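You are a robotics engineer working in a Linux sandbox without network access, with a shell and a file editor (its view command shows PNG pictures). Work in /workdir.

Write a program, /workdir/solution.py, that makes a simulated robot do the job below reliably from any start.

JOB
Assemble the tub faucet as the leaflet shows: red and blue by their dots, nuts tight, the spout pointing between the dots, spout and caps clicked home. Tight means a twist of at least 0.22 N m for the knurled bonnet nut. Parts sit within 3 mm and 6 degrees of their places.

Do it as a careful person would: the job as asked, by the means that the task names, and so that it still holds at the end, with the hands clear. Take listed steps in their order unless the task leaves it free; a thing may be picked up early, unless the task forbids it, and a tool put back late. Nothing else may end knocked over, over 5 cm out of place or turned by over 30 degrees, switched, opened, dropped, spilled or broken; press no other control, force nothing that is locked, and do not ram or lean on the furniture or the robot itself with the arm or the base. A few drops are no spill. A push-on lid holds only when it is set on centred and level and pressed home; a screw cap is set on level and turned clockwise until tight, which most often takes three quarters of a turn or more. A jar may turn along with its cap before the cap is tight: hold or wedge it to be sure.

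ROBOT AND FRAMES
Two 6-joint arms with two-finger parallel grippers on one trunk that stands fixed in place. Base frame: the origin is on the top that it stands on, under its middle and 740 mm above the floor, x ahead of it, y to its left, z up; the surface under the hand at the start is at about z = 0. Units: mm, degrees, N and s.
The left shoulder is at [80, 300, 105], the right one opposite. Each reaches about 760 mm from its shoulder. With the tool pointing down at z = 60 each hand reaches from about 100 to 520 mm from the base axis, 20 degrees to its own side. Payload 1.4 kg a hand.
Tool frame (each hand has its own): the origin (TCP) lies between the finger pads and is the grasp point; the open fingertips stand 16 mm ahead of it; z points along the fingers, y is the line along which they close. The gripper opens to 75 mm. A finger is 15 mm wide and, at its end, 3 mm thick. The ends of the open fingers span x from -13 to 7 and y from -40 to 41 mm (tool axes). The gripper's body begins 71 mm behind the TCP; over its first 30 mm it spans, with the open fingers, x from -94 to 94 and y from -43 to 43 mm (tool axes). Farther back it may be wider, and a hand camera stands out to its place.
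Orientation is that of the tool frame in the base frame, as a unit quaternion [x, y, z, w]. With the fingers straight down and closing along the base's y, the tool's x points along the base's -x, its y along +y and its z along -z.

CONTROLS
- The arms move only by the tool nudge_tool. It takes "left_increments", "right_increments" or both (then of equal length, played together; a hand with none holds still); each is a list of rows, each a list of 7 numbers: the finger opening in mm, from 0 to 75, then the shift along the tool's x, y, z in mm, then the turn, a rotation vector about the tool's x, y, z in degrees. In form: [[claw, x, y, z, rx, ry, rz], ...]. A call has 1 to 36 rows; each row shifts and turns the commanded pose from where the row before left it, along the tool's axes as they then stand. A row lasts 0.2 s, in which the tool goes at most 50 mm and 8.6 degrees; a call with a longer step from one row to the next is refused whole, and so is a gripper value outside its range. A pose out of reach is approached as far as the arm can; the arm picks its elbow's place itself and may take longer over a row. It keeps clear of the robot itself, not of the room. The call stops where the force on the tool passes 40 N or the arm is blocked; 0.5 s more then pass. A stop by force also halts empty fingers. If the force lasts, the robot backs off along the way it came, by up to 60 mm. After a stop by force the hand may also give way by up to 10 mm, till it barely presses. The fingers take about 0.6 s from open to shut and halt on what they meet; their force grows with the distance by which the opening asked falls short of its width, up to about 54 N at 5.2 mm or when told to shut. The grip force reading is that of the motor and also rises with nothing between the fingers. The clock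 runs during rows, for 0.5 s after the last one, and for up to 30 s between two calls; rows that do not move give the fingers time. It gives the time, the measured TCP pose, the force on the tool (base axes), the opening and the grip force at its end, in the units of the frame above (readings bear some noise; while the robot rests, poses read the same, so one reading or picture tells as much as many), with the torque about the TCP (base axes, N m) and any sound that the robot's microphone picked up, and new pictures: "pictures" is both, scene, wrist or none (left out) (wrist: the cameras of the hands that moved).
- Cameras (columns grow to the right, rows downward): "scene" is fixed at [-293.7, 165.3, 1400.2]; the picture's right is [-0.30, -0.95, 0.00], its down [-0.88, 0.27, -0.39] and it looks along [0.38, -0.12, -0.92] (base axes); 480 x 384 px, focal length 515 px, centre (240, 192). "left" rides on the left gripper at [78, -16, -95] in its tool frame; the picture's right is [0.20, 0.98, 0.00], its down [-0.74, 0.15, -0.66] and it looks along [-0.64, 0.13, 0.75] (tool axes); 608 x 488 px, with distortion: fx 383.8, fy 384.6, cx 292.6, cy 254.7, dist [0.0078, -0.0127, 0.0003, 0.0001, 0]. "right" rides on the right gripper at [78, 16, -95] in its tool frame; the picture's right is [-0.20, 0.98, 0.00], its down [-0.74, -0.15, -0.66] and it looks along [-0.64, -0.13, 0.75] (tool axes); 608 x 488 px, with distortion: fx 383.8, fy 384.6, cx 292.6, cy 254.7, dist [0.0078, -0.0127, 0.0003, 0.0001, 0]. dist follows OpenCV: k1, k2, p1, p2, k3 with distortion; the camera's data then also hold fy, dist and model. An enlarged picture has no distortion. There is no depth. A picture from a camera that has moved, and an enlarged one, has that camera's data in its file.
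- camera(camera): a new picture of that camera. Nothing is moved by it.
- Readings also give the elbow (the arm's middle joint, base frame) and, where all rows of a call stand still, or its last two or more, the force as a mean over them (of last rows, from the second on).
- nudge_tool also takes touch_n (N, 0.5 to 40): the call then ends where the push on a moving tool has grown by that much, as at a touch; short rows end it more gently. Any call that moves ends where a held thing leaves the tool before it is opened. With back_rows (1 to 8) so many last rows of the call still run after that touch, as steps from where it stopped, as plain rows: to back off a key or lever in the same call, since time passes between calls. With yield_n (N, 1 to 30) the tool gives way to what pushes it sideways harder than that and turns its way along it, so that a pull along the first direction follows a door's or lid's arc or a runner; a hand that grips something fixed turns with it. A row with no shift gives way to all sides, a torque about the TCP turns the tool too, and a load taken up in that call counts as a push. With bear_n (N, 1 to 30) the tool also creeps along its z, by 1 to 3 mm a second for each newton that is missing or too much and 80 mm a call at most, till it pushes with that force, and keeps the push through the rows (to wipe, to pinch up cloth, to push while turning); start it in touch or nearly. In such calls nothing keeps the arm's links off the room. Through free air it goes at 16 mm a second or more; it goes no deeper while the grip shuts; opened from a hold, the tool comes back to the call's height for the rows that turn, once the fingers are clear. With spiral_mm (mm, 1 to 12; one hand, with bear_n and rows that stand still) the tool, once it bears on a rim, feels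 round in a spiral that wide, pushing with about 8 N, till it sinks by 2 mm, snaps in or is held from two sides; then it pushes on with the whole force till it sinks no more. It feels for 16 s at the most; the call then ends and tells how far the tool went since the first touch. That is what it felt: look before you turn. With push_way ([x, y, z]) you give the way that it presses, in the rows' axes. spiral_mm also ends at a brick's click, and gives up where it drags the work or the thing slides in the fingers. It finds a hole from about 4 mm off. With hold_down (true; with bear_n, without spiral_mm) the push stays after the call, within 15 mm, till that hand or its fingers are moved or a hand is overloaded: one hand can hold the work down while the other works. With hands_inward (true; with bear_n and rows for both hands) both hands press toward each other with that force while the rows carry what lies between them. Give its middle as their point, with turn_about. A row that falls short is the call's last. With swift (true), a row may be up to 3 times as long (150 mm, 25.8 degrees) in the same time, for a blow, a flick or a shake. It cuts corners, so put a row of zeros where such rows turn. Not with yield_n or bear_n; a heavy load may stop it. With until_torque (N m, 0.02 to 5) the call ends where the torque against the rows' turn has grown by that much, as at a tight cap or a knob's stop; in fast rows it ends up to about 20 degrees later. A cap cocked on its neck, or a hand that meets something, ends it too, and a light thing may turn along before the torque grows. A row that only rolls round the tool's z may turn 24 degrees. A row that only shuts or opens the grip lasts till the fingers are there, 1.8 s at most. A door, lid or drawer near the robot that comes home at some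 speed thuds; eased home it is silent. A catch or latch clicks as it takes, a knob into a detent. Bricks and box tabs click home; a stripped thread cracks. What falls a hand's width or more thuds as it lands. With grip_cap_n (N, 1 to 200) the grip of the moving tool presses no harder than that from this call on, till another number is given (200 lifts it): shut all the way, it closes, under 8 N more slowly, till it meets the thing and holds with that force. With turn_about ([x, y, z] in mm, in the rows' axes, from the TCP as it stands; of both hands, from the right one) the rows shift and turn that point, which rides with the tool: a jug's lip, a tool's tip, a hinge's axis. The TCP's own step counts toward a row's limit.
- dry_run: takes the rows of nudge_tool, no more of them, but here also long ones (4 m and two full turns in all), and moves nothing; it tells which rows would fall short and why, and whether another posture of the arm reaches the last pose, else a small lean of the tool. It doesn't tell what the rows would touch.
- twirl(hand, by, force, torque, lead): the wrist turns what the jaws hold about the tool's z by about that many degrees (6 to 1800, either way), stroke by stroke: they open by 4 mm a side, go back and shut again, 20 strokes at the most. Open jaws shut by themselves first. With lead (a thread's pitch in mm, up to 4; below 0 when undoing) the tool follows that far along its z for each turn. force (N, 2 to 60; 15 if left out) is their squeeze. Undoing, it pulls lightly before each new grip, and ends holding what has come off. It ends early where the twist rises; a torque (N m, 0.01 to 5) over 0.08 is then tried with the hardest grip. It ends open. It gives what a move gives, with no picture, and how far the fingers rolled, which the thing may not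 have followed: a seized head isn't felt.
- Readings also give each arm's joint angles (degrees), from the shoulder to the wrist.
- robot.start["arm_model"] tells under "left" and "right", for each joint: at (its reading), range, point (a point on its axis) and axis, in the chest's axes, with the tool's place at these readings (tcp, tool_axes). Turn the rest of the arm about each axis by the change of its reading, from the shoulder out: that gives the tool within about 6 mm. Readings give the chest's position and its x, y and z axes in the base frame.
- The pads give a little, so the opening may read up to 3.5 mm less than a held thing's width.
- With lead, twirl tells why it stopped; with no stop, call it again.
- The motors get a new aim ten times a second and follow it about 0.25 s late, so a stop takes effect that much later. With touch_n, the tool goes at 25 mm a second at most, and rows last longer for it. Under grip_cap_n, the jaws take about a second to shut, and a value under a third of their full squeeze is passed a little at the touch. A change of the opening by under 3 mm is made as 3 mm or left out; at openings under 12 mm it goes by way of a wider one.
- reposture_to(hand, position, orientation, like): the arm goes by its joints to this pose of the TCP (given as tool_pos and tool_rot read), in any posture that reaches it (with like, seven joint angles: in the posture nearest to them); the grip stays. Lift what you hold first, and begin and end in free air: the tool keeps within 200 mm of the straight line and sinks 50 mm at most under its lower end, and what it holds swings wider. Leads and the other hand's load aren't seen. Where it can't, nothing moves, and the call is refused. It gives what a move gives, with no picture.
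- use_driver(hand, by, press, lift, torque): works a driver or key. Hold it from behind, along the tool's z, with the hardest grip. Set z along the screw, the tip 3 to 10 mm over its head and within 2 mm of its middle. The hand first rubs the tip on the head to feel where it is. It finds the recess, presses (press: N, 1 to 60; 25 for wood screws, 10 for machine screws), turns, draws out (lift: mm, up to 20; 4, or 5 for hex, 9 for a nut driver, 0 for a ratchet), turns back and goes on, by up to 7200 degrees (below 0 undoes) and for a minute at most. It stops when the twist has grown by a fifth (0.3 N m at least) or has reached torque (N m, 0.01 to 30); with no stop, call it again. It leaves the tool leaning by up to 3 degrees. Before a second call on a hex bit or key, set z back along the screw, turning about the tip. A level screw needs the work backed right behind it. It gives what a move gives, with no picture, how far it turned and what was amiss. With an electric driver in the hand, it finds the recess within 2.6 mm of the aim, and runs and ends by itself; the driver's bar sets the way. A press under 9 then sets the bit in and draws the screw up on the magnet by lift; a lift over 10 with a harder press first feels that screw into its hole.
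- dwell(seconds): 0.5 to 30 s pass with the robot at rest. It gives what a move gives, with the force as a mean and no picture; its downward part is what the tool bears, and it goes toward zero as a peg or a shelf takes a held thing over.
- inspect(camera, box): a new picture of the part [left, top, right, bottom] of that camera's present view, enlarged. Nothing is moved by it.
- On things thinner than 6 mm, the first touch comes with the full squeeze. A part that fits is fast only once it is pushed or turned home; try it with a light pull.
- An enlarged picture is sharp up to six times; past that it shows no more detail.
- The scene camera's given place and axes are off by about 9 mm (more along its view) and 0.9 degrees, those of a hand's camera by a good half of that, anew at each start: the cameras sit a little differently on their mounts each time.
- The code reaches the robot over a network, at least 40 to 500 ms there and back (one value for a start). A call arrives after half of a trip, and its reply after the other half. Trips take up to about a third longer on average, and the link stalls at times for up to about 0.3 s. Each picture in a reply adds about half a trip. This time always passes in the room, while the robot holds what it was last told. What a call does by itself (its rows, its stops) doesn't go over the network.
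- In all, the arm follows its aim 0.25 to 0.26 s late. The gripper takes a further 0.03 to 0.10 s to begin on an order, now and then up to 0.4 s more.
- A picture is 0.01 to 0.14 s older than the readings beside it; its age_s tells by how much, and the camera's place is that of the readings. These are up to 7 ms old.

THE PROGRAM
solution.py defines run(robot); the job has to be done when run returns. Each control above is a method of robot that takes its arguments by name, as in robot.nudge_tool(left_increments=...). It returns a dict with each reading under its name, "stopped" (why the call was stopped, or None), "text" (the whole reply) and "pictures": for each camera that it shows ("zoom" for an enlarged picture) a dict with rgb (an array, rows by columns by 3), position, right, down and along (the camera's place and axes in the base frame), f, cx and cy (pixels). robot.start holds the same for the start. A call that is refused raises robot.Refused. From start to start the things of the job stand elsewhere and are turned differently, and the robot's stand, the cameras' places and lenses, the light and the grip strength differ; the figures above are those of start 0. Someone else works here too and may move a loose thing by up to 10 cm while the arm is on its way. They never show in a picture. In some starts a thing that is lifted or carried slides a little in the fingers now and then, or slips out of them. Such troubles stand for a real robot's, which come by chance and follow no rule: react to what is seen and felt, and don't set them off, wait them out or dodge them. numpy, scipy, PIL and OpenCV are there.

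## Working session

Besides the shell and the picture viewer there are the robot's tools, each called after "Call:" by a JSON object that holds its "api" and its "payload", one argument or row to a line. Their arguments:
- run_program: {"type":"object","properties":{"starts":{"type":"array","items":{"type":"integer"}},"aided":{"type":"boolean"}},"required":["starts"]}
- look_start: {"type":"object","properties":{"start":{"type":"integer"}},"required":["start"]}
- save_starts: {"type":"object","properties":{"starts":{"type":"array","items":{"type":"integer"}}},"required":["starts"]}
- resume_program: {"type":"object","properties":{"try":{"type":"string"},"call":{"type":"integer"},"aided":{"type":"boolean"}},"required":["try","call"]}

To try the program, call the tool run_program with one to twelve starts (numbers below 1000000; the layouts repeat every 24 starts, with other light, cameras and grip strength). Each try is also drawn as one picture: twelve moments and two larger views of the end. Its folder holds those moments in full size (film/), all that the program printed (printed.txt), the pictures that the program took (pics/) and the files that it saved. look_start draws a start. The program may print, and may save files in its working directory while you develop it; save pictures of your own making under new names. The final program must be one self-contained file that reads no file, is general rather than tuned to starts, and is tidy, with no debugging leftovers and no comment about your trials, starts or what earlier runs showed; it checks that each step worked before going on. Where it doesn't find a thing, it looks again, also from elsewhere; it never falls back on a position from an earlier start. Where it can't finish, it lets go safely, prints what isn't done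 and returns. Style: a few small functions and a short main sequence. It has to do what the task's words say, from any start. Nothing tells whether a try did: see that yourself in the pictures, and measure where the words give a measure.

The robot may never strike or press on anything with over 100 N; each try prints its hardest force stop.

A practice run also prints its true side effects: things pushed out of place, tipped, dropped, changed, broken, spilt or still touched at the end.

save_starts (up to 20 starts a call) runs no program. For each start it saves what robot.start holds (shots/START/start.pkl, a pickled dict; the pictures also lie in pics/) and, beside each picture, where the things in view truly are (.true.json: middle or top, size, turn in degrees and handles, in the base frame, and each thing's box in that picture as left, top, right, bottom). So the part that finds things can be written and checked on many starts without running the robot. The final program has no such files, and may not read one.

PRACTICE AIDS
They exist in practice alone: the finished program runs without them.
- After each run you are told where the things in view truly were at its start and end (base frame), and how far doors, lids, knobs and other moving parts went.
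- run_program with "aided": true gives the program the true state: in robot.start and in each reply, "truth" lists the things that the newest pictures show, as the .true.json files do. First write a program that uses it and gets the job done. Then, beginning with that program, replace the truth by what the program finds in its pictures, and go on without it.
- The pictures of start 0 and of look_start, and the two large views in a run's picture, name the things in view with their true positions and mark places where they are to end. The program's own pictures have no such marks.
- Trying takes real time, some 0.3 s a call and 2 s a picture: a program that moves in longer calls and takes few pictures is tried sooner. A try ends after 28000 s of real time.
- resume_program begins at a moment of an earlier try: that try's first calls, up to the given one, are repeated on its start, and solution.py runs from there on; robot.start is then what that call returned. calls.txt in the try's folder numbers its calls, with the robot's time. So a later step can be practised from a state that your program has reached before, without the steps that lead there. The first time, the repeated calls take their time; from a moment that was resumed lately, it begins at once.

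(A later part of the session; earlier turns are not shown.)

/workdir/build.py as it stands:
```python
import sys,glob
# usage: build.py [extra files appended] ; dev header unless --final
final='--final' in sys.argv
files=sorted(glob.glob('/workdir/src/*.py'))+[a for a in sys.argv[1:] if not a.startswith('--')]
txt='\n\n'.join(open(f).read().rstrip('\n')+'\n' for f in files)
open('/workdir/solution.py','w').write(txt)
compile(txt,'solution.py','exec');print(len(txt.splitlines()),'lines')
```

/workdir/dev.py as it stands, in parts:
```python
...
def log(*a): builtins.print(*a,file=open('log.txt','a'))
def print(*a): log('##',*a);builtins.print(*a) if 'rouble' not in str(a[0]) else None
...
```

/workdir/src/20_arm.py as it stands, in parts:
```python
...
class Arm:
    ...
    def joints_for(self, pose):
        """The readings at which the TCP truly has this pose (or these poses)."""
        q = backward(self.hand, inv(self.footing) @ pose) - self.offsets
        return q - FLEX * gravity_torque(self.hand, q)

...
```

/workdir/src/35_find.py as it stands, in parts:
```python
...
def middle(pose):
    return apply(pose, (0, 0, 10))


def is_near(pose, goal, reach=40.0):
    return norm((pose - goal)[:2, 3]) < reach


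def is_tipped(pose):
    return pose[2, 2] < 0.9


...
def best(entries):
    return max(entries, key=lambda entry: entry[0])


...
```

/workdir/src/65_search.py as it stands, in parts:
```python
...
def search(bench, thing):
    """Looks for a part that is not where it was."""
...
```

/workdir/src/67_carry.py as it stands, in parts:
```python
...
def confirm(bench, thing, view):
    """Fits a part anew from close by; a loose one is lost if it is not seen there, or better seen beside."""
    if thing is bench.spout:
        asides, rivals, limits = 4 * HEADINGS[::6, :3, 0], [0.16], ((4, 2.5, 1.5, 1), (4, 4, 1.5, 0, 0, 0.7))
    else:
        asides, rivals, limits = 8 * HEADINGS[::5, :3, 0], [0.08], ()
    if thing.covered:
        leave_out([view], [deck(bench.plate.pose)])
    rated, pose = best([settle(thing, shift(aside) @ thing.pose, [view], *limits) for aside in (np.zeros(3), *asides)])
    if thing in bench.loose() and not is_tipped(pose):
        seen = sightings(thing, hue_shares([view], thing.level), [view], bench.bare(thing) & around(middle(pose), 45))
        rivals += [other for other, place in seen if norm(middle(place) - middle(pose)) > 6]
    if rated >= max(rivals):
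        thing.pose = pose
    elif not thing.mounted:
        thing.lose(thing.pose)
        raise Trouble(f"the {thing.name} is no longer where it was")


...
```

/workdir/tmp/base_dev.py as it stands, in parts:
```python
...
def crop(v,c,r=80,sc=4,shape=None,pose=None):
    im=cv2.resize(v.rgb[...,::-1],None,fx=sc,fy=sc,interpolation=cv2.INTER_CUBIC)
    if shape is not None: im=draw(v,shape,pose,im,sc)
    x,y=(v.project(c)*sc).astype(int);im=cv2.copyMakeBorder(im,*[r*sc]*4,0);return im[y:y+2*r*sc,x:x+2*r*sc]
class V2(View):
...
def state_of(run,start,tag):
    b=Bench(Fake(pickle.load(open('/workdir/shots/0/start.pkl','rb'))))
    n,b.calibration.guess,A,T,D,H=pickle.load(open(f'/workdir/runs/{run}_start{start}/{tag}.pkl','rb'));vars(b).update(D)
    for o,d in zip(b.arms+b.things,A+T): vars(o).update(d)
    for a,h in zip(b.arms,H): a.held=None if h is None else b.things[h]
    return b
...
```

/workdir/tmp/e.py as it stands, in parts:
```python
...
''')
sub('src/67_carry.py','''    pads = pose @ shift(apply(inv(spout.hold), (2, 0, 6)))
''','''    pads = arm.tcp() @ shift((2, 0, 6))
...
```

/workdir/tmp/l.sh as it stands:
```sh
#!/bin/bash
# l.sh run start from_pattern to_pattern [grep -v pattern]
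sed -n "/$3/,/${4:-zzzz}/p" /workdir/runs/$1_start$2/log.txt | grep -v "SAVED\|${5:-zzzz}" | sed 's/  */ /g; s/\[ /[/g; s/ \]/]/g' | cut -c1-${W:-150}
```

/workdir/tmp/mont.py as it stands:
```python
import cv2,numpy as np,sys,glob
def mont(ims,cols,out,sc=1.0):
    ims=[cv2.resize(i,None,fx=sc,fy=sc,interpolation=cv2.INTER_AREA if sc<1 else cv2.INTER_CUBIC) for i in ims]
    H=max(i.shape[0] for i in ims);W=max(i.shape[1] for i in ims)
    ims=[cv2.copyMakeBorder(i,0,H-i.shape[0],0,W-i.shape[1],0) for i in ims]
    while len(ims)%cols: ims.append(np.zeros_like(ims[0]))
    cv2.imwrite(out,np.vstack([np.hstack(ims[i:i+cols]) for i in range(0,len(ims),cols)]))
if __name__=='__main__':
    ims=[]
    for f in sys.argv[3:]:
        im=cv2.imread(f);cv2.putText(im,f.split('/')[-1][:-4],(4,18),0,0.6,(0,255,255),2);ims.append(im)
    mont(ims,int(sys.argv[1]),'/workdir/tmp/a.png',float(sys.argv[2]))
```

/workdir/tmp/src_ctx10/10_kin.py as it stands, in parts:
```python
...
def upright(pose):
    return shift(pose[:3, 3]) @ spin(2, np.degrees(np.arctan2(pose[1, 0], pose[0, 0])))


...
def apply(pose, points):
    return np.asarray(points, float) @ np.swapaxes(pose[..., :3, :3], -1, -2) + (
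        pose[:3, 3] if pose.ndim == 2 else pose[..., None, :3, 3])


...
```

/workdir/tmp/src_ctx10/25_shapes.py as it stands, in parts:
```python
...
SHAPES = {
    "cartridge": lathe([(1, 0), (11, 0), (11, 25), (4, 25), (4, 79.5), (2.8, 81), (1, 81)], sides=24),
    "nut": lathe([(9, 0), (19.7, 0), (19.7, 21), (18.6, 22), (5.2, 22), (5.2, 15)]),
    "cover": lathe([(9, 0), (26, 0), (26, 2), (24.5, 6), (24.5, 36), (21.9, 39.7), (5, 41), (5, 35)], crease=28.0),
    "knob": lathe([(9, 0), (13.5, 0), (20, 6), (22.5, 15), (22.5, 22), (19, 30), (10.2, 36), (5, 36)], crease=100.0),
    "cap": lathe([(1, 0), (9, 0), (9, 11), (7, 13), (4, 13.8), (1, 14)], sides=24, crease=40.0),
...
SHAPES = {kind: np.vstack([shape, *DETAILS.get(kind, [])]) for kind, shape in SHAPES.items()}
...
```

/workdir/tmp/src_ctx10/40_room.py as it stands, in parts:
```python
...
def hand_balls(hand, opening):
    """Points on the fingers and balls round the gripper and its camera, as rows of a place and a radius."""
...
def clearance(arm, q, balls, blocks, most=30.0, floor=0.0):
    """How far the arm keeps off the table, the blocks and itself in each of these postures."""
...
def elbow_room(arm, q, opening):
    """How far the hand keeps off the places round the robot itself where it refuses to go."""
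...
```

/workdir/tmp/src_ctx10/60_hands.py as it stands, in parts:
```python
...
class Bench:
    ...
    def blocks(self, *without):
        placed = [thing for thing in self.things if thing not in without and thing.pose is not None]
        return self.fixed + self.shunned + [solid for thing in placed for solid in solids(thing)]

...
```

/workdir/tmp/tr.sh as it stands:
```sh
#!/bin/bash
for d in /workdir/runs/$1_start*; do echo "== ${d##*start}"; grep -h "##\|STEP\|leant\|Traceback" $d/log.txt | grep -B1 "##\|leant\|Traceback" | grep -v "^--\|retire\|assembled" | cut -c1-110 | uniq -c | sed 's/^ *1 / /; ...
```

View /workdir/tmp/a.png

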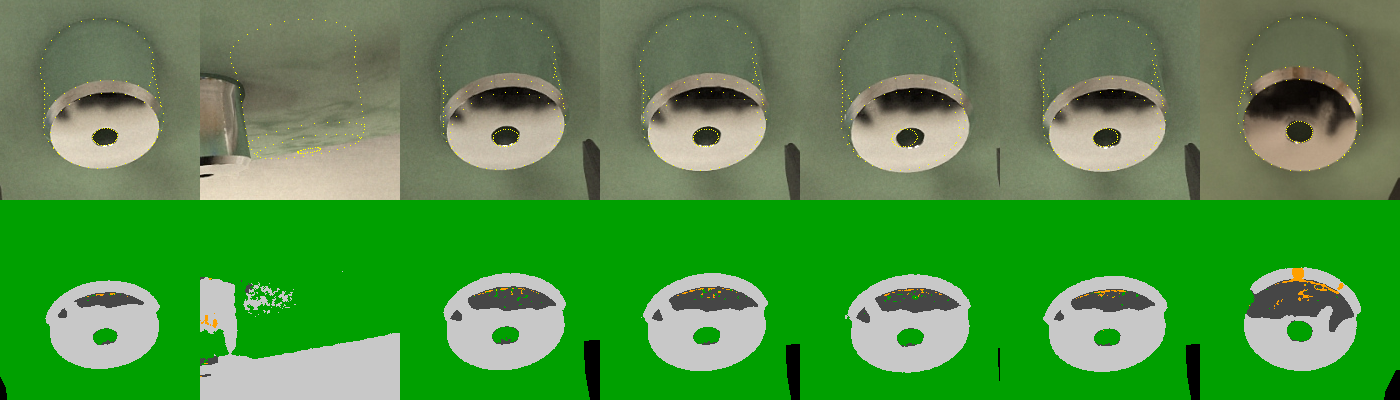

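```bash
cd /workdir; python3 - <<'E'
import sys;sys.path.insert(0,'/workdir/tmp');from ed import *
sub('src/67_carry.py',"""        rivals += [other for other, place in seen if norm(middle(place) - middle(pose)) > 6]
""","""        rated, pose = best([(rated, pose)] + [other for other in seen if is_near(other[1], thing.pose, 12) and not is_tipped(other[1])])
        rivals += [other for other, place in seen if norm(middle(place) - middle(pose)) > 6]
""")
E
W=190 tmp/l.sh 037 77 "STEP put_on_button" "zzz" "looked\|inspect" | head -24
```

```text
STEP put_on_button
 plan button left lean -10.0 at [150. 259.4 1.7] relay None
 [869] settle 0.39 moved [-1.1 -3.1 0.1] 0.0 err [-1.1 -0.7 1.3] yaw 0.0 23.0
 [876] inhand 0.60 [159.8 256.7 59.4] tilt 0.3 tcp in part 18.6 w 16.0 err [-1.2 -1.3 1.4] true tilt 1
 rest [170. 140. 0.] tilt 0.0 tool 10.300000000000011
 [879] inhand 0.57 [174.7 132.8 58.6] tilt 0.2 tcp in part 18.4 w 15.7 err [-0.3 -1.2 -0.4] true tilt 1
 left button [169.3 141.3 8.5] -72.0 truth ([170.0, 142.0, 9.0], [0.0, 17.0], 0, -49.0)
 plan button left lean -32.0 at [169.3 141.3 0.] relay None
 [888] settle 0.33 moved [0.5 0.5 0.] 0.0 err [-0.2 -0.3 -0.5] yaw -72.0 -49.0
 [899] inhand 0.66 [166.8 114.6 56.7] tilt 1.4 tcp in part 17.5 w 16.0 err [-1.2 -1.4 -0.3] true tilt 0
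 [902] inhand 0.71 [259.2 184.7 201.6] tilt 2.0 tcp in part 17.1 w 16.0 err [-0.8 -1.3 2.6] true tilt 4
 sight [263.5 198.8 169.1] moved [0.2 -2.] aside [-4.4 -16.] rated [0.47, 0.1, 0.14, 0.11, 0.26]
 [910] bear 7 [261.6 195.3 171.2] miss [-1.9 -3.5 -4.3] F [1.9, -0.3, 6.5] 0.04 w 16.0
 [910] enter True depth 5.6 [261.6 195.3 171.2] miss [-1.9 -3.5 2.1] F [1.9, -0.3, 6.5] 0.04 w 16.0
 [911] bear 6 [262.1 196.9 170.7] miss [-1.5 -1.9 1.] F [-2.9, -1.8, 8.5] 0.02 w 16.0
 [912] bear 10 [261.4 195.1 167.3] miss [-2.1 -3.7 -1.9] F [-5.0, 0.0, 10.7] 0.0 w 16.0
 [913] bear 10 [261.8 194.9 167.4] miss [-1.7 -3.9 1.6] F [-7.6, -1.6, 17.8] -0.01 w 16.0
 [914] bear 15 [260.4 194.4 164.9] miss [-3.1 -4.4 -1.1] F [-7.3, -2.1, 18.6] -0.04 w 16.0
 [915] bear 15 [261.1 194.4 164.6] miss [-2.5 -4.4 1.2] F [-10.9, -2.4, 23.7] 0.01 w 16.0
 [916] bear 20 [260. 193.5 162.9] miss [-3.6 -5.3 -0.1] F [-9.1, -1.1, 24.8] -0.02 w 16.0
 [917] bear 20 [260.4 193. 163.2] miss [-3.1 -5.8 1.7] F [-6.9, -1.0, 26.1] 0.02 w 16.0
 [918] bear 24 [259.3 192.7 161.9] miss [-4.2 -6.1 0.2] F [-7.4, -0.8, 29.5] 0.01 w 16.0
## trouble: the button does not go home
 [923] inhand 0.68 [263.7 198.2 202.5] tilt 2.6 tcp in part 16.5 w 16.0 err [-0.3 -0.8 2.5] true tilt 6
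```

```bash
cd /workdir; cat > tmp/m13.py <<'E'
import glob,re,numpy as np
R=[]
for d in sorted(glob.glob('/workdir/runs/0[34]*_start*/log.txt')):
    L=open(d).read().split('\n');cur=None;kind=None
    for l in L:
        m=re.match(r'STEP put_on_(?:red_|blue_)?(\w+)',l)
        if m: kind=m[1];cur=None
        if l.startswith('STEP put_spout'): kind=None
        if kind not in('cap','button'): continue
        if 'enter True' in l: cur=[]
        m=re.search(r'miss \[(.*?)\] F \[(.*?)\]',l)
        if m and cur is not None: cur.append((np.hypot(*map(float,m[1].split()[:2])),np.linalg.norm(list(map(float,m[2].split(','))))))
        if ('snap' in l or 'not go home' in l) and cur: R.append((kind,'snap' in l,round(cur[0][0],1),round(max(c[0] for c in cur),1),round(max(c[1] for c in cur)),d[14:26]));cur=None
for k in('cap','button'):
    A=np.array([r[2:5] for r in R if r[0]==k and r[1]]);print(k,len(A),np.percentile(A,[50,90,97,100],axis=0).T)
    print([r[2:] for r in R if r[0]==k and not r[1]])
E
python3 tmp/m13.py | sed 's/np.float64//g'
```

```text
cap 70 [[ 0.9    1.9    2.372  2.6  ]
 [ 1.4    2.4    2.6    3.1  ]
 [12.    14.    15.    15.   ]]
[]
button 43 [[ 1.2    2.08   3.066  3.9  ]
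 [ 1.5    2.48   3.3    3.9  ]
 [12.    15.    16.48  27.   ]]
[((6.9), (7.3), 12, '030_start46/'), ((5.4), (6.7), 18, '030_start46/'), ((1.7), (4.5), 36, '037_start104'), ((0.4), (3.4), 38, '037_start104'), ((2.4), (2.9), 36, '037_start104'), ((0.2), (4.0), 36, '037_start104'), ((0.3), (4.0), 37, '037_start104'), ((0.7), (4.7), 36, '037_start104'), ((4.0), (7.4), 30, '037_start77/'), ((0.3), (7.5), 3, '039_start71/'), ((0.7), (8.8), 4, '039_start71/'), ((1.3), (7.7), 4, '039_start71/'), ((0.4), (6.7), 3, '039_start71/'), ((0.4), (7.6), 4, '039_start71/'), ((1.3), (8.5), 3, '039_start71/')]
```

```bash
cd /workdir; python3 build.py dev.py; python3 -c "import ast;ast.parse(open('solution.py').read())"; cp -r src tmp/src_041
```

```text
2351 lines
```

Call:
{"api": "run_program", "payload": {
  "starts": [98,128,78,79,81,82,85,86,94,101],
  "aided": true
}}

```text
start 98: the program ran to its end; ended at 2592 s after 1076 calls; force stops 0; side effects: none; picture: runs/041_start98/film.png
truly, at the start (base frame, mm): faucet deck plate middle [306.0, 187.0, 43.0], turned -92.0 degrees; valve cartridge middle [89.0, 419.0, 41.0], turned 2.0 degrees; valve cover middle [457.0, -238.0, 21.0], turned 16.0 degrees; crystal knob middle [195.0, 77.0, 18.0], turned -143.0 degrees; valve cartridge middle [445.0, 373.0, 41.0], turned -169.0 degrees; valve cover middle [40.0, -101.0, 21.0], turned -109.0 degrees; crystal knob middle [288.0, -311.0, 18.0], turned 107.0 degrees; spout flange middle [489.0, 5.0, 6.0], turned 157.0 degrees; knurled bonnet nut middle [241.0, -74.0, 11.0], turned -120.0 degrees; index cap middle [120.0, -71.0, 7.0], turned 103.0 degrees; knurled bonnet nut middle [433.0, -160.0, 11.0], turned -101.0 degrees; index cap middle [321.0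, -152.0, 7.0], turned -86.0 degrees; arched spout middle [340.0, 551.0, 80.0], turned -93.0 degrees; leaflet middle [648.0, 206.0, 133.0], turned -89.0 degrees; spout holder middle [340.0, 551.0, 44.0], turned -93.0 degrees
truly, at the end (base frame, mm): faucet deck plate middle [306.0, 187.0, 43.0], turned -92.0 degrees; valve cover middle [302.0, 73.0, 67.0], turned 70.0 degrees; crystal knob middle [309.0, 302.0, 105.0], turned -150.0 degrees; valve cover middle [310.0, 303.0, 67.0], turned -9.0 degrees; crystal knob middle [303.0, 72.0, 105.0], turned 80.0 degrees; spout flange middle [318.0, 186.0, 52.0], turned 174.0 degrees; index cap middle [309.0, 302.0, 130.0], turned 180.0 degrees; index cap middle [303.0, 72.0, 130.0], turned -70.0 degrees; arched spout middle [260.0, 188.0, 117.0], turned -92.0 degrees; diverter button middle [247.0, 189.0, 177.0], turned 36.0 degrees; spout holder middle [340.0, 551.0, 44.0], turned -93.0 degrees
The faucet is assembled.

start 128: the program ran to its end; ended at 2098 s after 984 calls; force stops 0; side effects: none; picture: runs/041_start128/film.png
truly, at the start (base frame, mm): faucet deck plate middle [291.0, 324.0, 43.0], turned 38.0 degrees; valve cartridge middle [776.0, 401.0, 41.0], turned -63.0 degrees; valve cover middle [573.0, 220.0, 21.0], turned 163.0 degrees; crystal knob middle [276.0, -193.0, 18.0], turned 84.0 degrees; valve cartridge middle [545.0, 146.0, 41.0], turned 79.0 degrees; valve cover middle [390.0, 126.0, 21.0], turned 3.0 degrees; crystal knob middle [117.0, 133.0, 18.0], turned 151.0 degrees; spout flange middle [364.0, -46.0, 6.0], turned -172.0 degrees; knurled bonnet nut middle [199.0, 35.0, 11.0], turned -151.0 degrees; index cap middle [194.0, -78.0, 7.0], turned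 -150.0 degrees; knurled bonnet nut middle [181.0, -137.0, 11.0], turned -138.0 degrees; index cap middle [246.0, -98.0, 7.0], turned 98.0 degrees; arched spout middle [645.0, 482.0, 80.0], turned -140.0 degrees; diverter button middle [613.0, 300.0, 9.0], turned -30.0 degrees; spout holder middle [645.0, 482.0, 44.0], turned -140.0 degrees; leaflet middle [693.0, -12.0, 133.0], turned -135.0 degrees
truly, at the end (base frame, mm): faucet deck plate middle [291.0, 325.0, 43.0], turned 38.0 degrees; valve cover middle [200.0, 255.0, 67.0], turned -171.0 degrees; crystal knob middle [200.0, 254.0, 105.0], turned 156.0 degrees; valve cover middle [381.0, 396.0, 67.0], turned 41.0 degrees; crystal knob middle [381.0, 396.0, 105.0], turned -3.0 degrees; spout flange middle [282.0, 335.0, 52.0], turned -111.0 degrees; index cap middle [200.0, 254.0, 130.0], turned -88.0 degrees; index cap middle [381.0, 395.0, 130.0], turned -177.0 degrees; arched spout middle [319.0, 289.0, 118.0], turned 39.0 degrees; diverter button middle [327.0, 280.0, 178.0], turned -27.0 degrees
The faucet is assembled.

start 78: the program ran to its end; ended at 2122 s after 896 calls; force stops 0; side effects: none; picture: runs/041_start78/film.png
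truly, at the start (base frame, mm): faucet deck plate middle [412.0, 269.0, 43.0], turned 90.0 degrees; valve cartridge middle [245.0, 428.0, 41.0], turned 161.0 degrees; valve cover middle [531.0, 32.0, 21.0], turned 59.0 degrees; crystal knob middle [464.0, -219.0, 18.0], turned -31.0 degrees; valve cartridge middle [463.0, 594.0, 41.0], turned 86.0 degrees; valve cover middle [431.0, -29.0, 21.0], turned 137.0 degrees; crystal knob middle [88.0, 92.0, 18.0], turned 125.0 degrees; spout flange middle [228.0, -207.0, 6.0], turned -75.0 degrees; knurled bonnet nut middle [262.0, 148.0, 11.0], turned -106.0 degrees; knurled bonnet nut middle [305.0, -42.0, 11.0], turned -111.0 degrees; arched spout middle [311.0, 590.0, 80.0], turned -64.0 degrees; leaflet middle [613.0, 332.0, 133.0], turned -82.0 degrees; spout holder middle [311.0, 591.0, 44.0], turned -64.0 degrees
truly, at the end (base frame, mm): faucet deck plate middle [412.0, 269.0, 43.0], turned 91.0 degrees; valve cover middle [411.0, 384.0, 67.0], turned 114.0 degrees; crystal knob middle [413.0, 154.0, 105.0], turned 20.0 degrees; valve cover middle [412.0, 154.0, 67.0], turned 155.0 degrees; crystal knob middle [410.0, 384.0, 105.0], turned 35.0 degrees; index cap middle [413.0, 154.0, 130.0], turned -66.0 degrees; index cap middle [411.0, 384.0, 130.0], turned -28.0 degrees; arched spout middle [457.0, 270.0, 118.0], turned 91.0 degrees; diverter button middle [470.0, 270.0, 178.0], turned -174.0 degrees; spout holder middle [311.0, 591.0, 44.0], turned -64.0 degrees; leaflet middle [613.0, 332.0, 133.0], turned -82.0 degrees
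The faucet is assembled.

start 79: the program ran to its end; ended at 3416 s after 1502 calls; force stops 0; side effects: none; picture: runs/041_start79/film.png
truly, at the start (base frame, mm): faucet deck plate middle [305.0, 210.0, 43.0], turned -89.0 degrees; valve cartridge middle [192.0, 208.0, 41.0], turned -2.0 degrees; valve cover middle [66.0, 143.0, 21.0], turned 3.0 degrees; crystal knob middle [432.0, 140.0, 18.0], turned 79.0 degrees; valve cartridge middle [410.0, 250.0, 41.0], turned -58.0 degrees; valve cover middle [468.0, -278.0, 21.0], turned -169.0 degrees; crystal knob middle [258.0, -159.0, 18.0], turned 126.0 degrees; spout flange middle [624.0, -164.0, 6.0], turned -20.0 degrees; knurled bonnet nut middle [165.0, 11.0, 11.0], turned 1.0 degrees; index cap middle [273.0, -92.0, 7.0], turned 164.0 degrees; knurled bonnet nut middle [392.0, -180.0, 11.0], turned -138.0 degrees; index cap middle [444.0, -30.0, 7.0], turned -111.0 degrees; arched spout middle [409.0, 526.0, 80.0], turned -99.0 degrees; diverter button middle [143.0, 95.0, 9.0], turned -1.0 degrees; spout holder middle [409.0, 526.0, 44.0], turned -99.0 degrees; leaflet middle [612.0, 132.0, 133.0], turned -93.0 degrees
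truly, at the end (base frame, mm): faucet deck plate middle [305.0, 211.0, 43.0], turned -89.0 degrees; valve cover middle [301.0, 325.0, 67.0], turned -61.0 degrees; crystal knob middle [302.0, 326.0, 105.0], turned -11.0 degrees; valve cover middle [308.0, 96.0, 67.0], turned -112.0 degrees; crystal knob middle [307.0, 96.0, 105.0], turned 157.0 degrees; spout flange middle [325.0, 221.0, 76.0], turned -37.0 degrees; index cap middle [302.0, 326.0, 130.0], turned -129.0 degrees; index cap middle [307.0, 96.0, 130.0], turned -105.0 degrees; arched spout middle [409.0, 526.0, 80.0], turned -99.0 degrees; diverter button middle [143.0, 95.0, 9.0], turned -1.0 degrees; spout holder middle [409.0, 526.0, 44.0], turned -99.0 degrees
Not done: put the flange on, put the spout on, put the button on

start 81: the program ran to its end; ended at 1829 s after 829 calls; force stops 0; side effects: none; picture: runs/041_start81/film.png
truly, at the start (base frame, mm): faucet deck plate middle [283.0, 110.0, 43.0], turned 177.0 degrees; valve cartridge middle [251.0, 358.0, 41.0], turned 19.0 degrees; valve cover middle [555.0, -164.0, 21.0], turned -115.0 degrees; crystal knob middle [264.0, 259.0, 18.0], turned 18.0 degrees; valve cartridge middle [228.0, 434.0, 41.0], turned -88.0 degrees; valve cover middle [131.0, -205.0, 21.0], turned 62.0 degrees; crystal knob middle [378.0, -219.0, 18.0], turned 78.0 degrees; spout flange middle [108.0, -61.0, 6.0], turned -22.0 degrees; knurled bonnet nut middle [222.0, -57.0, 11.0], turned -150.0 degrees; index cap middle [223.0, -135.0, 7.0], turned -71.0 degrees; knurled bonnet nut middle [290.0, -286.0, 11.0], turned -77.0 degrees; arched spout middle [354.0, 519.0, 80.0], turned -94.0 degrees; diverter button middle [203.0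, 546.0, 9.0], turned -155.0 degrees; spout holder middle [354.0, 519.0, 44.0], turned -94.0 degrees; leaflet middle [596.0, 117.0, 133.0], turned -91.0 degrees
truly, at the end (base frame, mm): faucet deck plate middle [283.0, 109.0, 43.0], turned 177.0 degrees; valve cover middle [167.0, 115.0, 67.0], turned -93.0 degrees; crystal knob middle [168.0, 115.0, 105.0], turned -33.0 degrees; valve cover middle [398.0, 103.0, 67.0], turned 163.0 degrees; crystal knob middle [397.0, 104.0, 105.0], turned 159.0 degrees; spout flange middle [282.0, 98.0, 52.0], turned -17.0 degrees; index cap middle [397.0, 104.0, 130.0], turned -38.0 degrees; index cap middle [168.0, 115.0, 130.0], turned -31.0 degrees; arched spout middle [284.0, 155.0, 118.0], turned 178.0 degrees; diverter button middle [284.0, 167.0, 178.0], turned 108.0 degrees; spout holder middle [354.0, 519.0, 44.0], turned -94.0 degrees
The faucet is assembled.

start 82: the program ran to its end; ended at 1729 s after 840 calls; force stops 0; side effects: none; picture: runs/041_start82/film.png
truly, at the start (base frame, mm): faucet deck plate middle [311.0, 142.0, 43.0], turned 155.0 degrees; valve cover middle [349.0, -338.0, 21.0], turned -57.0 degrees; crystal knob middle [489.0, -48.0, 18.0], turned -22.0 degrees; valve cartridge middle [392.0, 635.0, 41.0], turned -6.0 degrees; valve cover middle [136.0, -193.0, 21.0], turned -43.0 degrees; crystal knob middle [200.0, -45.0, 18.0], turned -125.0 degrees; spout flange middle [121.0, -41.0, 6.0], turned -172.0 degrees; knurled bonnet nut middle [305.0, -50.0, 11.0], turned -81.0 degrees; index cap middle [235.0, -121.0, 7.0], turned -121.0 degrees; knurled bonnet nut middle [428.0, -185.0, 11.0], turned 179.0 degrees; index cap middle [403.0, -96.0,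 7.0], turned 136.0 degrees; arched spout middle [345.0, 497.0, 80.0], turned -92.0 degrees; diverter button middle [243.0, 369.0, 9.0], turned -115.0 degrees; spout holder middle [345.0, 497.0, 44.0], turned -92.0 degrees; leaflet middle [650.0, 279.0, 133.0], turned -91.0 degrees
truly, at the end (base frame, mm): faucet deck plate middle [311.0, 142.0, 43.0], turned 155.0 degrees; valve cover middle [206.0, 190.0, 67.0], turned 74.0 degrees; crystal knob middle [206.0, 191.0, 105.0], turned -11.0 degrees; valve cover middle [415.0, 93.0, 67.0], turned 63.0 degrees; crystal knob middle [415.0, 94.0, 105.0], turned -77.0 degrees; spout flange middle [305.0, 132.0, 52.0], turned -125.0 degrees; index cap middle [415.0, 94.0, 130.0], turned -74.0 degrees; knurled bonnet nut middle [415.0, 94.0, 69.0], turned -155.0 degrees; index cap middle [206.0, 190.0, 130.0], turned 147.0 degrees; arched spout middle [329.0, 184.0, 118.0], turned 156.0 degrees; diverter button middle [334.0, 195.0, 178.0], turned 4.0 degrees; spout holder middle [345.0, 497.0, 44.0], turned -92.0 degrees
a look is left out: the right arm finds no free way
The faucet is assembled.

start 85: the program ran to its end; ended at 1554 s after 818 calls; force stops 0; side effects: none; picture: runs/041_start85/film.png
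truly, at the start (base frame, mm): faucet deck plate middle [290.0, 274.0, 43.0], turned -44.0 degrees; valve cover middle [524.0, -49.0, 21.0], turned -174.0 degrees; crystal knob middle [322.0, -99.0, 18.0], turned 9.0 degrees; valve cover middle [94.0, -99.0, 21.0], turned 165.0 degrees; crystal knob middle [215.0, -14.0, 18.0], turned -75.0 degrees; spout flange middle [427.0, 6.0, 6.0], turned -12.0 degrees; knurled bonnet nut middle [283.0, 63.0, 11.0], turned 60.0 degrees; index cap middle [152.0, -12.0, 7.0], turned -84.0 degrees; knurled bonnet nut middle [412.0, -78.0, 11.0], turned -111.0 degrees; index cap middle [217.0, 67.0, 7.0], turned -108.0 degrees; arched spout middle [372.0, 630.0, 80.0], turned -90.0 degrees; diverter button middle [339.0, 495.0, 9.0], turned -175.0 degrees; leaflet middle [632.0, 416.0, 133.0], turned -96.0 degrees; spout holder middle [373.0, 630.0, 44.0], turned -90.0 degrees
truly, at the end (base frame, mm): faucet deck plate middle [290.0, 275.0, 43.0], turned -44.0 degrees; valve cover middle [371.0, 194.0, 67.0], turned -158.0 degrees; crystal knob middle [372.0, 194.0, 105.0], turned 49.0 degrees; valve cover middle [206.0, 355.0, 67.0], turned -70.0 degrees; crystal knob middle [207.0, 355.0, 105.0], turned 12.0 degrees; spout flange middle [298.0, 283.0, 52.0], turned 15.0 degrees; index cap middle [207.0, 355.0, 130.0], turned 4.0 degrees; index cap middle [372.0, 194.0, 130.0], turned -81.0 degrees; arched spout middle [257.0, 242.0, 118.0], turned -45.0 degrees; diverter button middle [249.0, 234.0, 178.0], turned 150.0 degrees; spout holder middle [372.0, 630.0, 44.0], turned -90.0 degrees
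The faucet is assembled.

start 86: the program ran to its end; ended at 1613 s after 799 calls; force stops 0; side effects: none; picture: runs/041_start86/film.png
truly, at the start (base frame, mm): faucet deck plate middle [239.0, 103.0, 43.0], turned -4.0 degrees; valve cartridge middle [449.0, 211.0, 41.0], turned 92.0 degrees; valve cover middle [154.0, -104.0, 21.0], turned 98.0 degrees; valve cartridge middle [381.0, 238.0, 41.0], turned 163.0 degrees; valve cover middle [242.0, -278.0, 21.0], turned -99.0 degrees; crystal knob middle [442.0, -418.0, 18.0], turned -4.0 degrees; spout flange middle [425.0, -154.0, 6.0], turned 9.0 degrees; knurled bonnet nut middle [347.0, -128.0, 11.0], turned -74.0 degrees; index cap middle [351.0, -315.0, 7.0], turned -90.0 degrees; knurled bonnet nut middle [314.0, -366.0, 11.0], turned -108.0 degrees; index cap middle [338.0, -262.0, 7.0], turned 81.0 degrees; arched spout middle [240.0, 406.0, 80.0], turned -114.0 degrees; spout holder middle [240.0, 406.0, 44.0], turned -114.0 degrees; leaflet middle [643.0, 39.0, 133.0], turned -89.0 degrees
truly, at the end (base frame, mm): faucet deck plate middle [239.0, 103.0, 43.0], turned -4.0 degrees; valve cover middle [124.0, 112.0, 67.0], turned 94.0 degrees; crystal knob middle [124.0, 111.0, 105.0], turned 56.0 degrees; valve cover middle [354.0, 96.0, 67.0], turned 126.0 degrees; crystal knob middle [354.0, 95.0, 105.0], turned 64.0 degrees; index cap middle [124.0, 111.0, 130.0], turned -10.0 degrees; knurled bonnet nut middle [124.0, 111.0, 69.0], turned -148.0 degrees; index cap middle [354.0, 95.0, 130.0], turned 77.0 degrees; arched spout middle [237.0, 57.0, 118.0], turned -3.0 degrees; diverter button middle [236.0, 45.0, 178.0], turned -10.0 degrees; spout holder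 middle [241.0, 406.0, 44.0], turned -114.0 degrees
The faucet is assembled.

start 94: the program ran to its end; ended at 2286 s after 1053 calls; force stops 0; side effects: none; picture: runs/041_start94/film.png
truly, at the start (base frame, mm): faucet deck plate middle [295.0, 95.0, 43.0], turned 177.0 degrees; valve cartridge middle [316.0, 263.0, 41.0], turned -94.0 degrees; valve cover middle [402.0, -163.0, 21.0], turned -140.0 degrees; crystal knob middle [217.0, -100.0, 18.0], turned -92.0 degrees; valve cartridge middle [172.0, 413.0, 11.0], turned -74.0 degrees; valve cover middle [76.0, -143.0, 21.0], turned 40.0 degrees; crystal knob middle [514.0, -147.0, 18.0], turned 24.0 degrees; spout flange middle [525.0, -356.0, 6.0], turned -27.0 degrees; index cap middle [320.0, -282.0, 7.0], turned -53.0 degrees; knurled bonnet nut middle [236.0, -211.0, 11.0], turned -118.0 degrees; index cap middle [444.0, -93.0, 7.0], turned -100.0 degrees; arched spout middle [307.0, 418.0, 80.0], turned -79.0 degrees; diverter button middle [192.0, 279.0, 9.0], turned 25.0 degrees; spout holder middle [307.0, 418.0, 44.0], turned -79.0 degrees; leaflet middle [620.0, 112.0, 133.0], turned -89.0 degrees
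truly, at the end (base frame, mm): faucet deck plate middle [295.0, 95.0, 43.0], turned 177.0 degrees; valve cover middle [181.0, 102.0, 67.0], turned -95.0 degrees; crystal knob middle [180.0, 102.0, 105.0], turned -83.0 degrees; valve cover middle [410.0, 90.0, 67.0], turned 108.0 degrees; crystal knob middle [410.0, 89.0, 105.0], turned 71.0 degrees; spout flange middle [294.0, 83.0, 52.0], turned 43.0 degrees; index cap middle [410.0, 89.0, 130.0], turned -93.0 degrees; index cap middle [180.0, 102.0, 130.0], turned -54.0 degrees; arched spout middle [298.0, 141.0, 118.0], turned 177.0 degrees; diverter button middle [298.0, 153.0, 178.0], turned -37.0 degrees; spout holder middle [307.0, 418.0, 44.0], turned -79.0 degrees
a look is left out: the right arm finds no free way
a look is left out: the right arm finds no free way
a look is left out: the right arm finds no free way
The faucet is assembled.

start 101: the program ran to its end; ended at 2322 s after 1060 calls; force stops 0; side effects: none; picture: runs/041_start101/film.png
truly, at the start (base frame, mm): faucet deck plate middle [321.0, 195.0, 43.0], turned -94.0 degrees; valve cartridge middle [509.0, 204.0, 11.0], turned 153.0 degrees; valve cover middle [139.0, -153.0, 21.0], turned 9.0 degrees; crystal knob middle [191.0, 126.0, 18.0], turned 10.0 degrees; valve cartridge middle [491.0, 685.0, 41.0], turned -69.0 degrees; valve cover middle [436.0, -58.0, 21.0], turned 40.0 degrees; crystal knob middle [141.0, -231.0, 18.0], turned -7.0 degrees; spout flange middle [471.0, 262.0, 6.0], turned 156.0 degrees; knurled bonnet nut middle [201.0, -25.0, 11.0], turned -88.0 degrees; index cap middle [316.0, -238.0, 7.0], turned -51.0 degrees; knurled bonnet nut middle [286.0, -79.0, 11.0], turned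 163.0 degrees; arched spout middle [365.0, 517.0, 80.0], turned -90.0 degrees; leaflet middle [635.0, 298.0, 133.0], turned -90.0 degrees; spout holder middle [365.0, 517.0, 44.0], turned -90.0 degrees
truly, at the end (base frame, mm): faucet deck plate middle [321.0, 195.0, 43.0], turned -94.0 degrees; valve cover middle [312.0, 81.0, 67.0], turned 83.0 degrees; crystal knob middle [329.0, 310.0, 105.0], turned 155.0 degrees; valve cover middle [329.0, 310.0, 67.0], turned 82.0 degrees; crystal knob middle [312.0, 81.0, 105.0], turned -74.0 degrees; spout flange middle [332.0, 194.0, 52.0], turned 134.0 degrees; index cap middle [329.0, 310.0, 130.0], turned 11.0 degrees; index cap middle [312.0, 81.0, 130.0], turned -60.0 degrees; arched spout middle [275.0, 199.0, 118.0], turned -94.0 degrees; diverter button middle [263.0, 199.0, 178.0], turned 111.0 degrees; spout holder middle [366.0, 517.0, 44.0], turned -90.0 degrees
The faucet is assembled.
```

```bash
cd /workdir; for d in runs/041_start*; do [ $d != runs/041_start79 ] && rm -rf $d/pics; done; tmp/tr.sh 041;  W=170 tmp/l.sh 041 79 "STEP put_on_flange" "zzz" "looked\|inspect" | head -50
```

```text
== 101
 STEP put_on_red_cartridge
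  the red cartridge is not seen on its seat
 STEP put_on_blue_cartridge
  a move was stopped (stopped in row 19 (left hand): the held thing left the tool; the commanded pos
  a move was stopped (stopped in row 12 (left hand): the held thing left the tool; the commanded pos
  the blue cartridge is not seen on its seat
== 128
 STEP put_spout_on_spout
    ! 791 nudge_tool ['the left forearm leant on something, up to 5 N']
    ! 840 nudge_tool ['the left forearm leant on something, up to 5 N']
    ! 842 nudge_tool ['the left forearm leant on something, up to 6 N']
== 78
 STEP put_on_red_knob
  the red knob is no longer where it was
== 79
 STEP put_on_red_knob
  a move was stopped (stopped in row 5 (left hand): the held thing left the tool; the commanded pose
 STEP put_on_flange
  a move was stopped (stopped in row 7 (right hand): the arm was blocked; the commanded pose is now 
  the flange is not in the fingers
      2  the flange is not to be found
  the flange is not in the fingers
      2  the flange is not to be found
 ## Not done: put the flange on, put the spout on, put the button on
== 81
 STEP put_on_blue_cover
  a move was stopped (stopped in row 7 (right hand): the held thing left the tool; the commanded pos
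== 82
 STEP put_on_red_nut
  the red nut is no longer where it was
 STEP put_spout_on_spout
 ## a look is left out: the right arm finds no free way
== 85
 STEP put_on_blue_cover
  the fingers do not get round the blue cover
 STEP put_on_red_cap
  the fingers do not get round the red cap
 STEP put_on_flange
  the fingers do not get round the flange
== 86
 STEP put_on_red_nut
  the red nut is no longer where it was
== 94
 STEP put_on_blue_cartridge
      6  no hand gets hold of the blue cartridge
 STEP put_on_flange
  a move was stopped (stopped in row 16 (right hand): the held thing left the tool; the commanded po
 STEP put_spout_on_spout
 ## a look is left out: the right arm finds no free way
 STEP put_on_button
  the button is no longer where it was
      2 ## a look is left out: the right arm finds no free way
  no hand gets hold of the button
== 98
 STEP put_spout_on_spout
  the spout does not go home
STEP put_on_flange
 plan flange right lean 42.0 at [625.1 -164.7 -0.2] relay None
 [773] settle 0.37 moved [-2.2 -0.2 -1.8] 0.0 err [-1.2 -0.8 -2.5] yaw 0.0 -20.0
 [778] inhand 0.51 [595.9 -188.7 48.5] tilt 1.9 tcp in part 19.8 w 52.4 err [-0.1 -0.7 -0.5] true tilt 1
 [782] inhand 0.57 [312.9 206. 100.] tilt 1.9 tcp in part 19.8 w 52.4 err [-1.1 0. -1.] true tilt 1
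 sight [316.2 210.6 46.2] moved [-0.2 0.3] aside [-3.6 -4.4] rated [0.45, 0.44, 0.46, 0.43, 0.46]
 [788] enter True depth 3.7 [316. 211. 82.1] miss [-0.2 0.4 35.8] F [-1.1, -3.8, 0.5] 0.0 w 52.4
 [790] bear 6 [317.3 212.2 75.1] miss [1.1 1.6 0.6] F [0.1, -2.3, 5.7] 0.0 w 51.2
 [791] bear 10 [315.7 211.2 74.1] miss [-0.5 0.6 0.6] F [-0.3, -0.5, 9.6] -0.07 w 51.2
 [792] bear 15 [315.6 210.3 73.7] miss [-0.6 -0.3 1.1] F [0.3, 2.8, 12.7] -0.02 w 51.2
 [793] bear 20 [313.3 209. 68.3] miss [-2.9 -1.6 -3.9] F [-1.8, -1.6, 20.0] -0.05 w 51.2
 [794] bear 20 [315.1 208. 69.] miss [-1.1 -2.6 2.2] F [0.7, 2.0, 17.9] 0.0 w 51.2
 [795] bear 24 [312.1 207.8 59.3] miss [-4.1 -2.8 -8.2] F [-2.0, -1.1, 24.1] -0.04 w 51.2
 [796] bear 24 [313.3 208.1 65.4] miss [-2.9 -2.5 7.6] F [0.8, 0.4, 22.5] 0.03 w 51.2
 ! 797 nudge_tool ['stopped in row 7 (right hand): the arm was blocked; the commanded pose is now the measured one']
## trouble: a move was stopped (stopped in row 7 (right hand): the arm was blocked; the commanded pose is now the measured one)
 left flange [316.4 210.3 79.6] -88.9 truth ([318.0, 213.0, 84.0], [66.0, 103.0], 25, -22.0)
 on_peg 3 [0.28, 27.39]
 plan flange left lean 0.0 at [316.4 210.3 73.6] relay None
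 [815] settle 0.18 moved [1. -1. -0.2] -0.0 err [-0.6 -3.7 -5.1] yaw -88.9 -22.0
## trouble: the flange is not in the fingers
 on_peg 3 [0.19, 27.83]
 examine 0.09 None truth ([325.0, 224.0, 72.0], [39.0, 105.0], 90, -43.0)
 examine 0.06 None truth ([325.0, 224.0, 72.0], [39.0, 105.0], 90, -43.0)
## trouble: the flange is not to be found
 on_peg 3 [0.18, 27.48]
 examine 0.02 None truth ([325.0, 224.0, 72.0], [39.0, 105.0], 90, -43.0)
 examine 0.03 None truth ([325.0, 224.0, 72.0], [39.0, 105.0], 90, -43.0)
 examine 0.07 None truth ([325.0, 224.0, 72.0], [39.0, 105.0], 90, -43.0)
 examine 0.07 None truth ([325.0, 224.0, 72.0], [39.0, 105.0], 90, -43.0)
## trouble: the flange is not to be found
 on_peg 3 [0.22, 27.56]
 plan flange left lean 0.0 at [316.4 210.3 73.8] relay None
 [1167] settle 0.14 moved [0.2 0.6 -0.4] -0.0 err [-8.4 -13.1 6.9] yaw -88.9 -43.0
## trouble: the flange is not in the fingers
 on_peg 3 [0.18, 27.28]
 examine 0.02 None truth ([325.0, 221.0, 76.0], [43.0, 110.0], 81, -37.0)
 examine 0.07 None truth ([325.0, 221.0, 76.0], [43.0, 110.0], 81, -37.0)
 examine 0.07 None truth ([325.0, 221.0, 76.0], [43.0, 110.0], 81, -37.0)
## trouble: the flange is not to be found
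 on_peg 3 [0.18, 27.1]
 examine 0.02 None truth ([325.0, 221.0, 76.0], [43.0, 110.0], 81, -37.0)
 examine 0.08 None truth ([325.0, 221.0, 76.0], [43.0, 110.0], 81, -37.0)
 examine 0.08 None truth ([325.0, 221.0, 76.0], [43.0, 110.0], 81, -37.0)
## trouble: the flange is not to be found
STEP retire
## Not done: put the flange on, put the spout on, put the button on
```

```bash
cd /workdir; ls runs/041_start79/views | sed -n '/0773/,/0815/p' | tr '\n' ' '; cat > tmp/m14.py <<'E'
exec(open('/workdir/tmp/base_dev.py').read())
D='/workdir/runs/041_start79/views/'
F=[f for f in sorted(glob.glob(D+'*.pkl')) if '0773'<=f[len(D):len(D)+4]<='0815']
I=[]
for f in F:
    v=V2(f);c=v.part[:3,3] if hasattr(v,'part') else np.array([317,211,75.])
    I.append(crop(v,c,110,2,SHAPES['flange'] if hasattr(v,'part') else None,getattr(v,'part',None))[50:-50,30:-30])
I+= [0*I[0]]*(8-len(I))
cv2.imwrite('/workdir/tmp/a.png',np.vstack([np.hstack(I[:4]),np.hstack(I[4:8])]))
b=state_of('041',79,'put_on_blue_cap');v=V2(F[2]);a=b.arms[1]
hold=inv(v.tcp)@v.part;print(inv(hold),apply(inv(hold),(2,0,12)))
for z in (100,82,75,65,55,46):
    P=upright(v.part).copy();P[:3,3]=(316,211,z);q=a.joints_for(P@inv(hold))
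    print(z,clearance(a,q[None],hand_balls('right',52),b.blocks(),40.),elbow_room(a,q[None],52),q)
E
python3 tmp/m14.py
```

```text
0773_rest_flange.pkl 0778_hold_flange.pkl 0782_hold_flange.pkl 0804_left_flange.pkl 0812_look0.pkl 0812_look1.pkl 0812_look2.pkl 0815_rest_flange.pkl [[-0.49 -0.74  0.46 -4.52]
 [-0.54  0.67  0.51 -6.14]
 [-0.68  0.   -0.73 20.09]
 [ 0.    0.    0.    1.  ]] [-0.03 -1.12  9.96]
100 [23.63] [150.3] [65.36 38.31 62.02 35.99  6.79  2.41]
82 [16.03] [148.38] [65.37 38.22 66.26 31.84  6.8   2.42]
75 [16.03] [148.02] [65.38 38.28 67.75 30.29  6.8   2.42]
65 [16.03] [147.86] [65.38 38.45 69.74 28.12  6.81  2.42]
55 [12.31] [147.81] [65.39 38.71 71.59 26.01  6.81  2.43]
46 [3.31] [144.49] [65.39 39.02 73.14 24.15  6.81  2.43]
```

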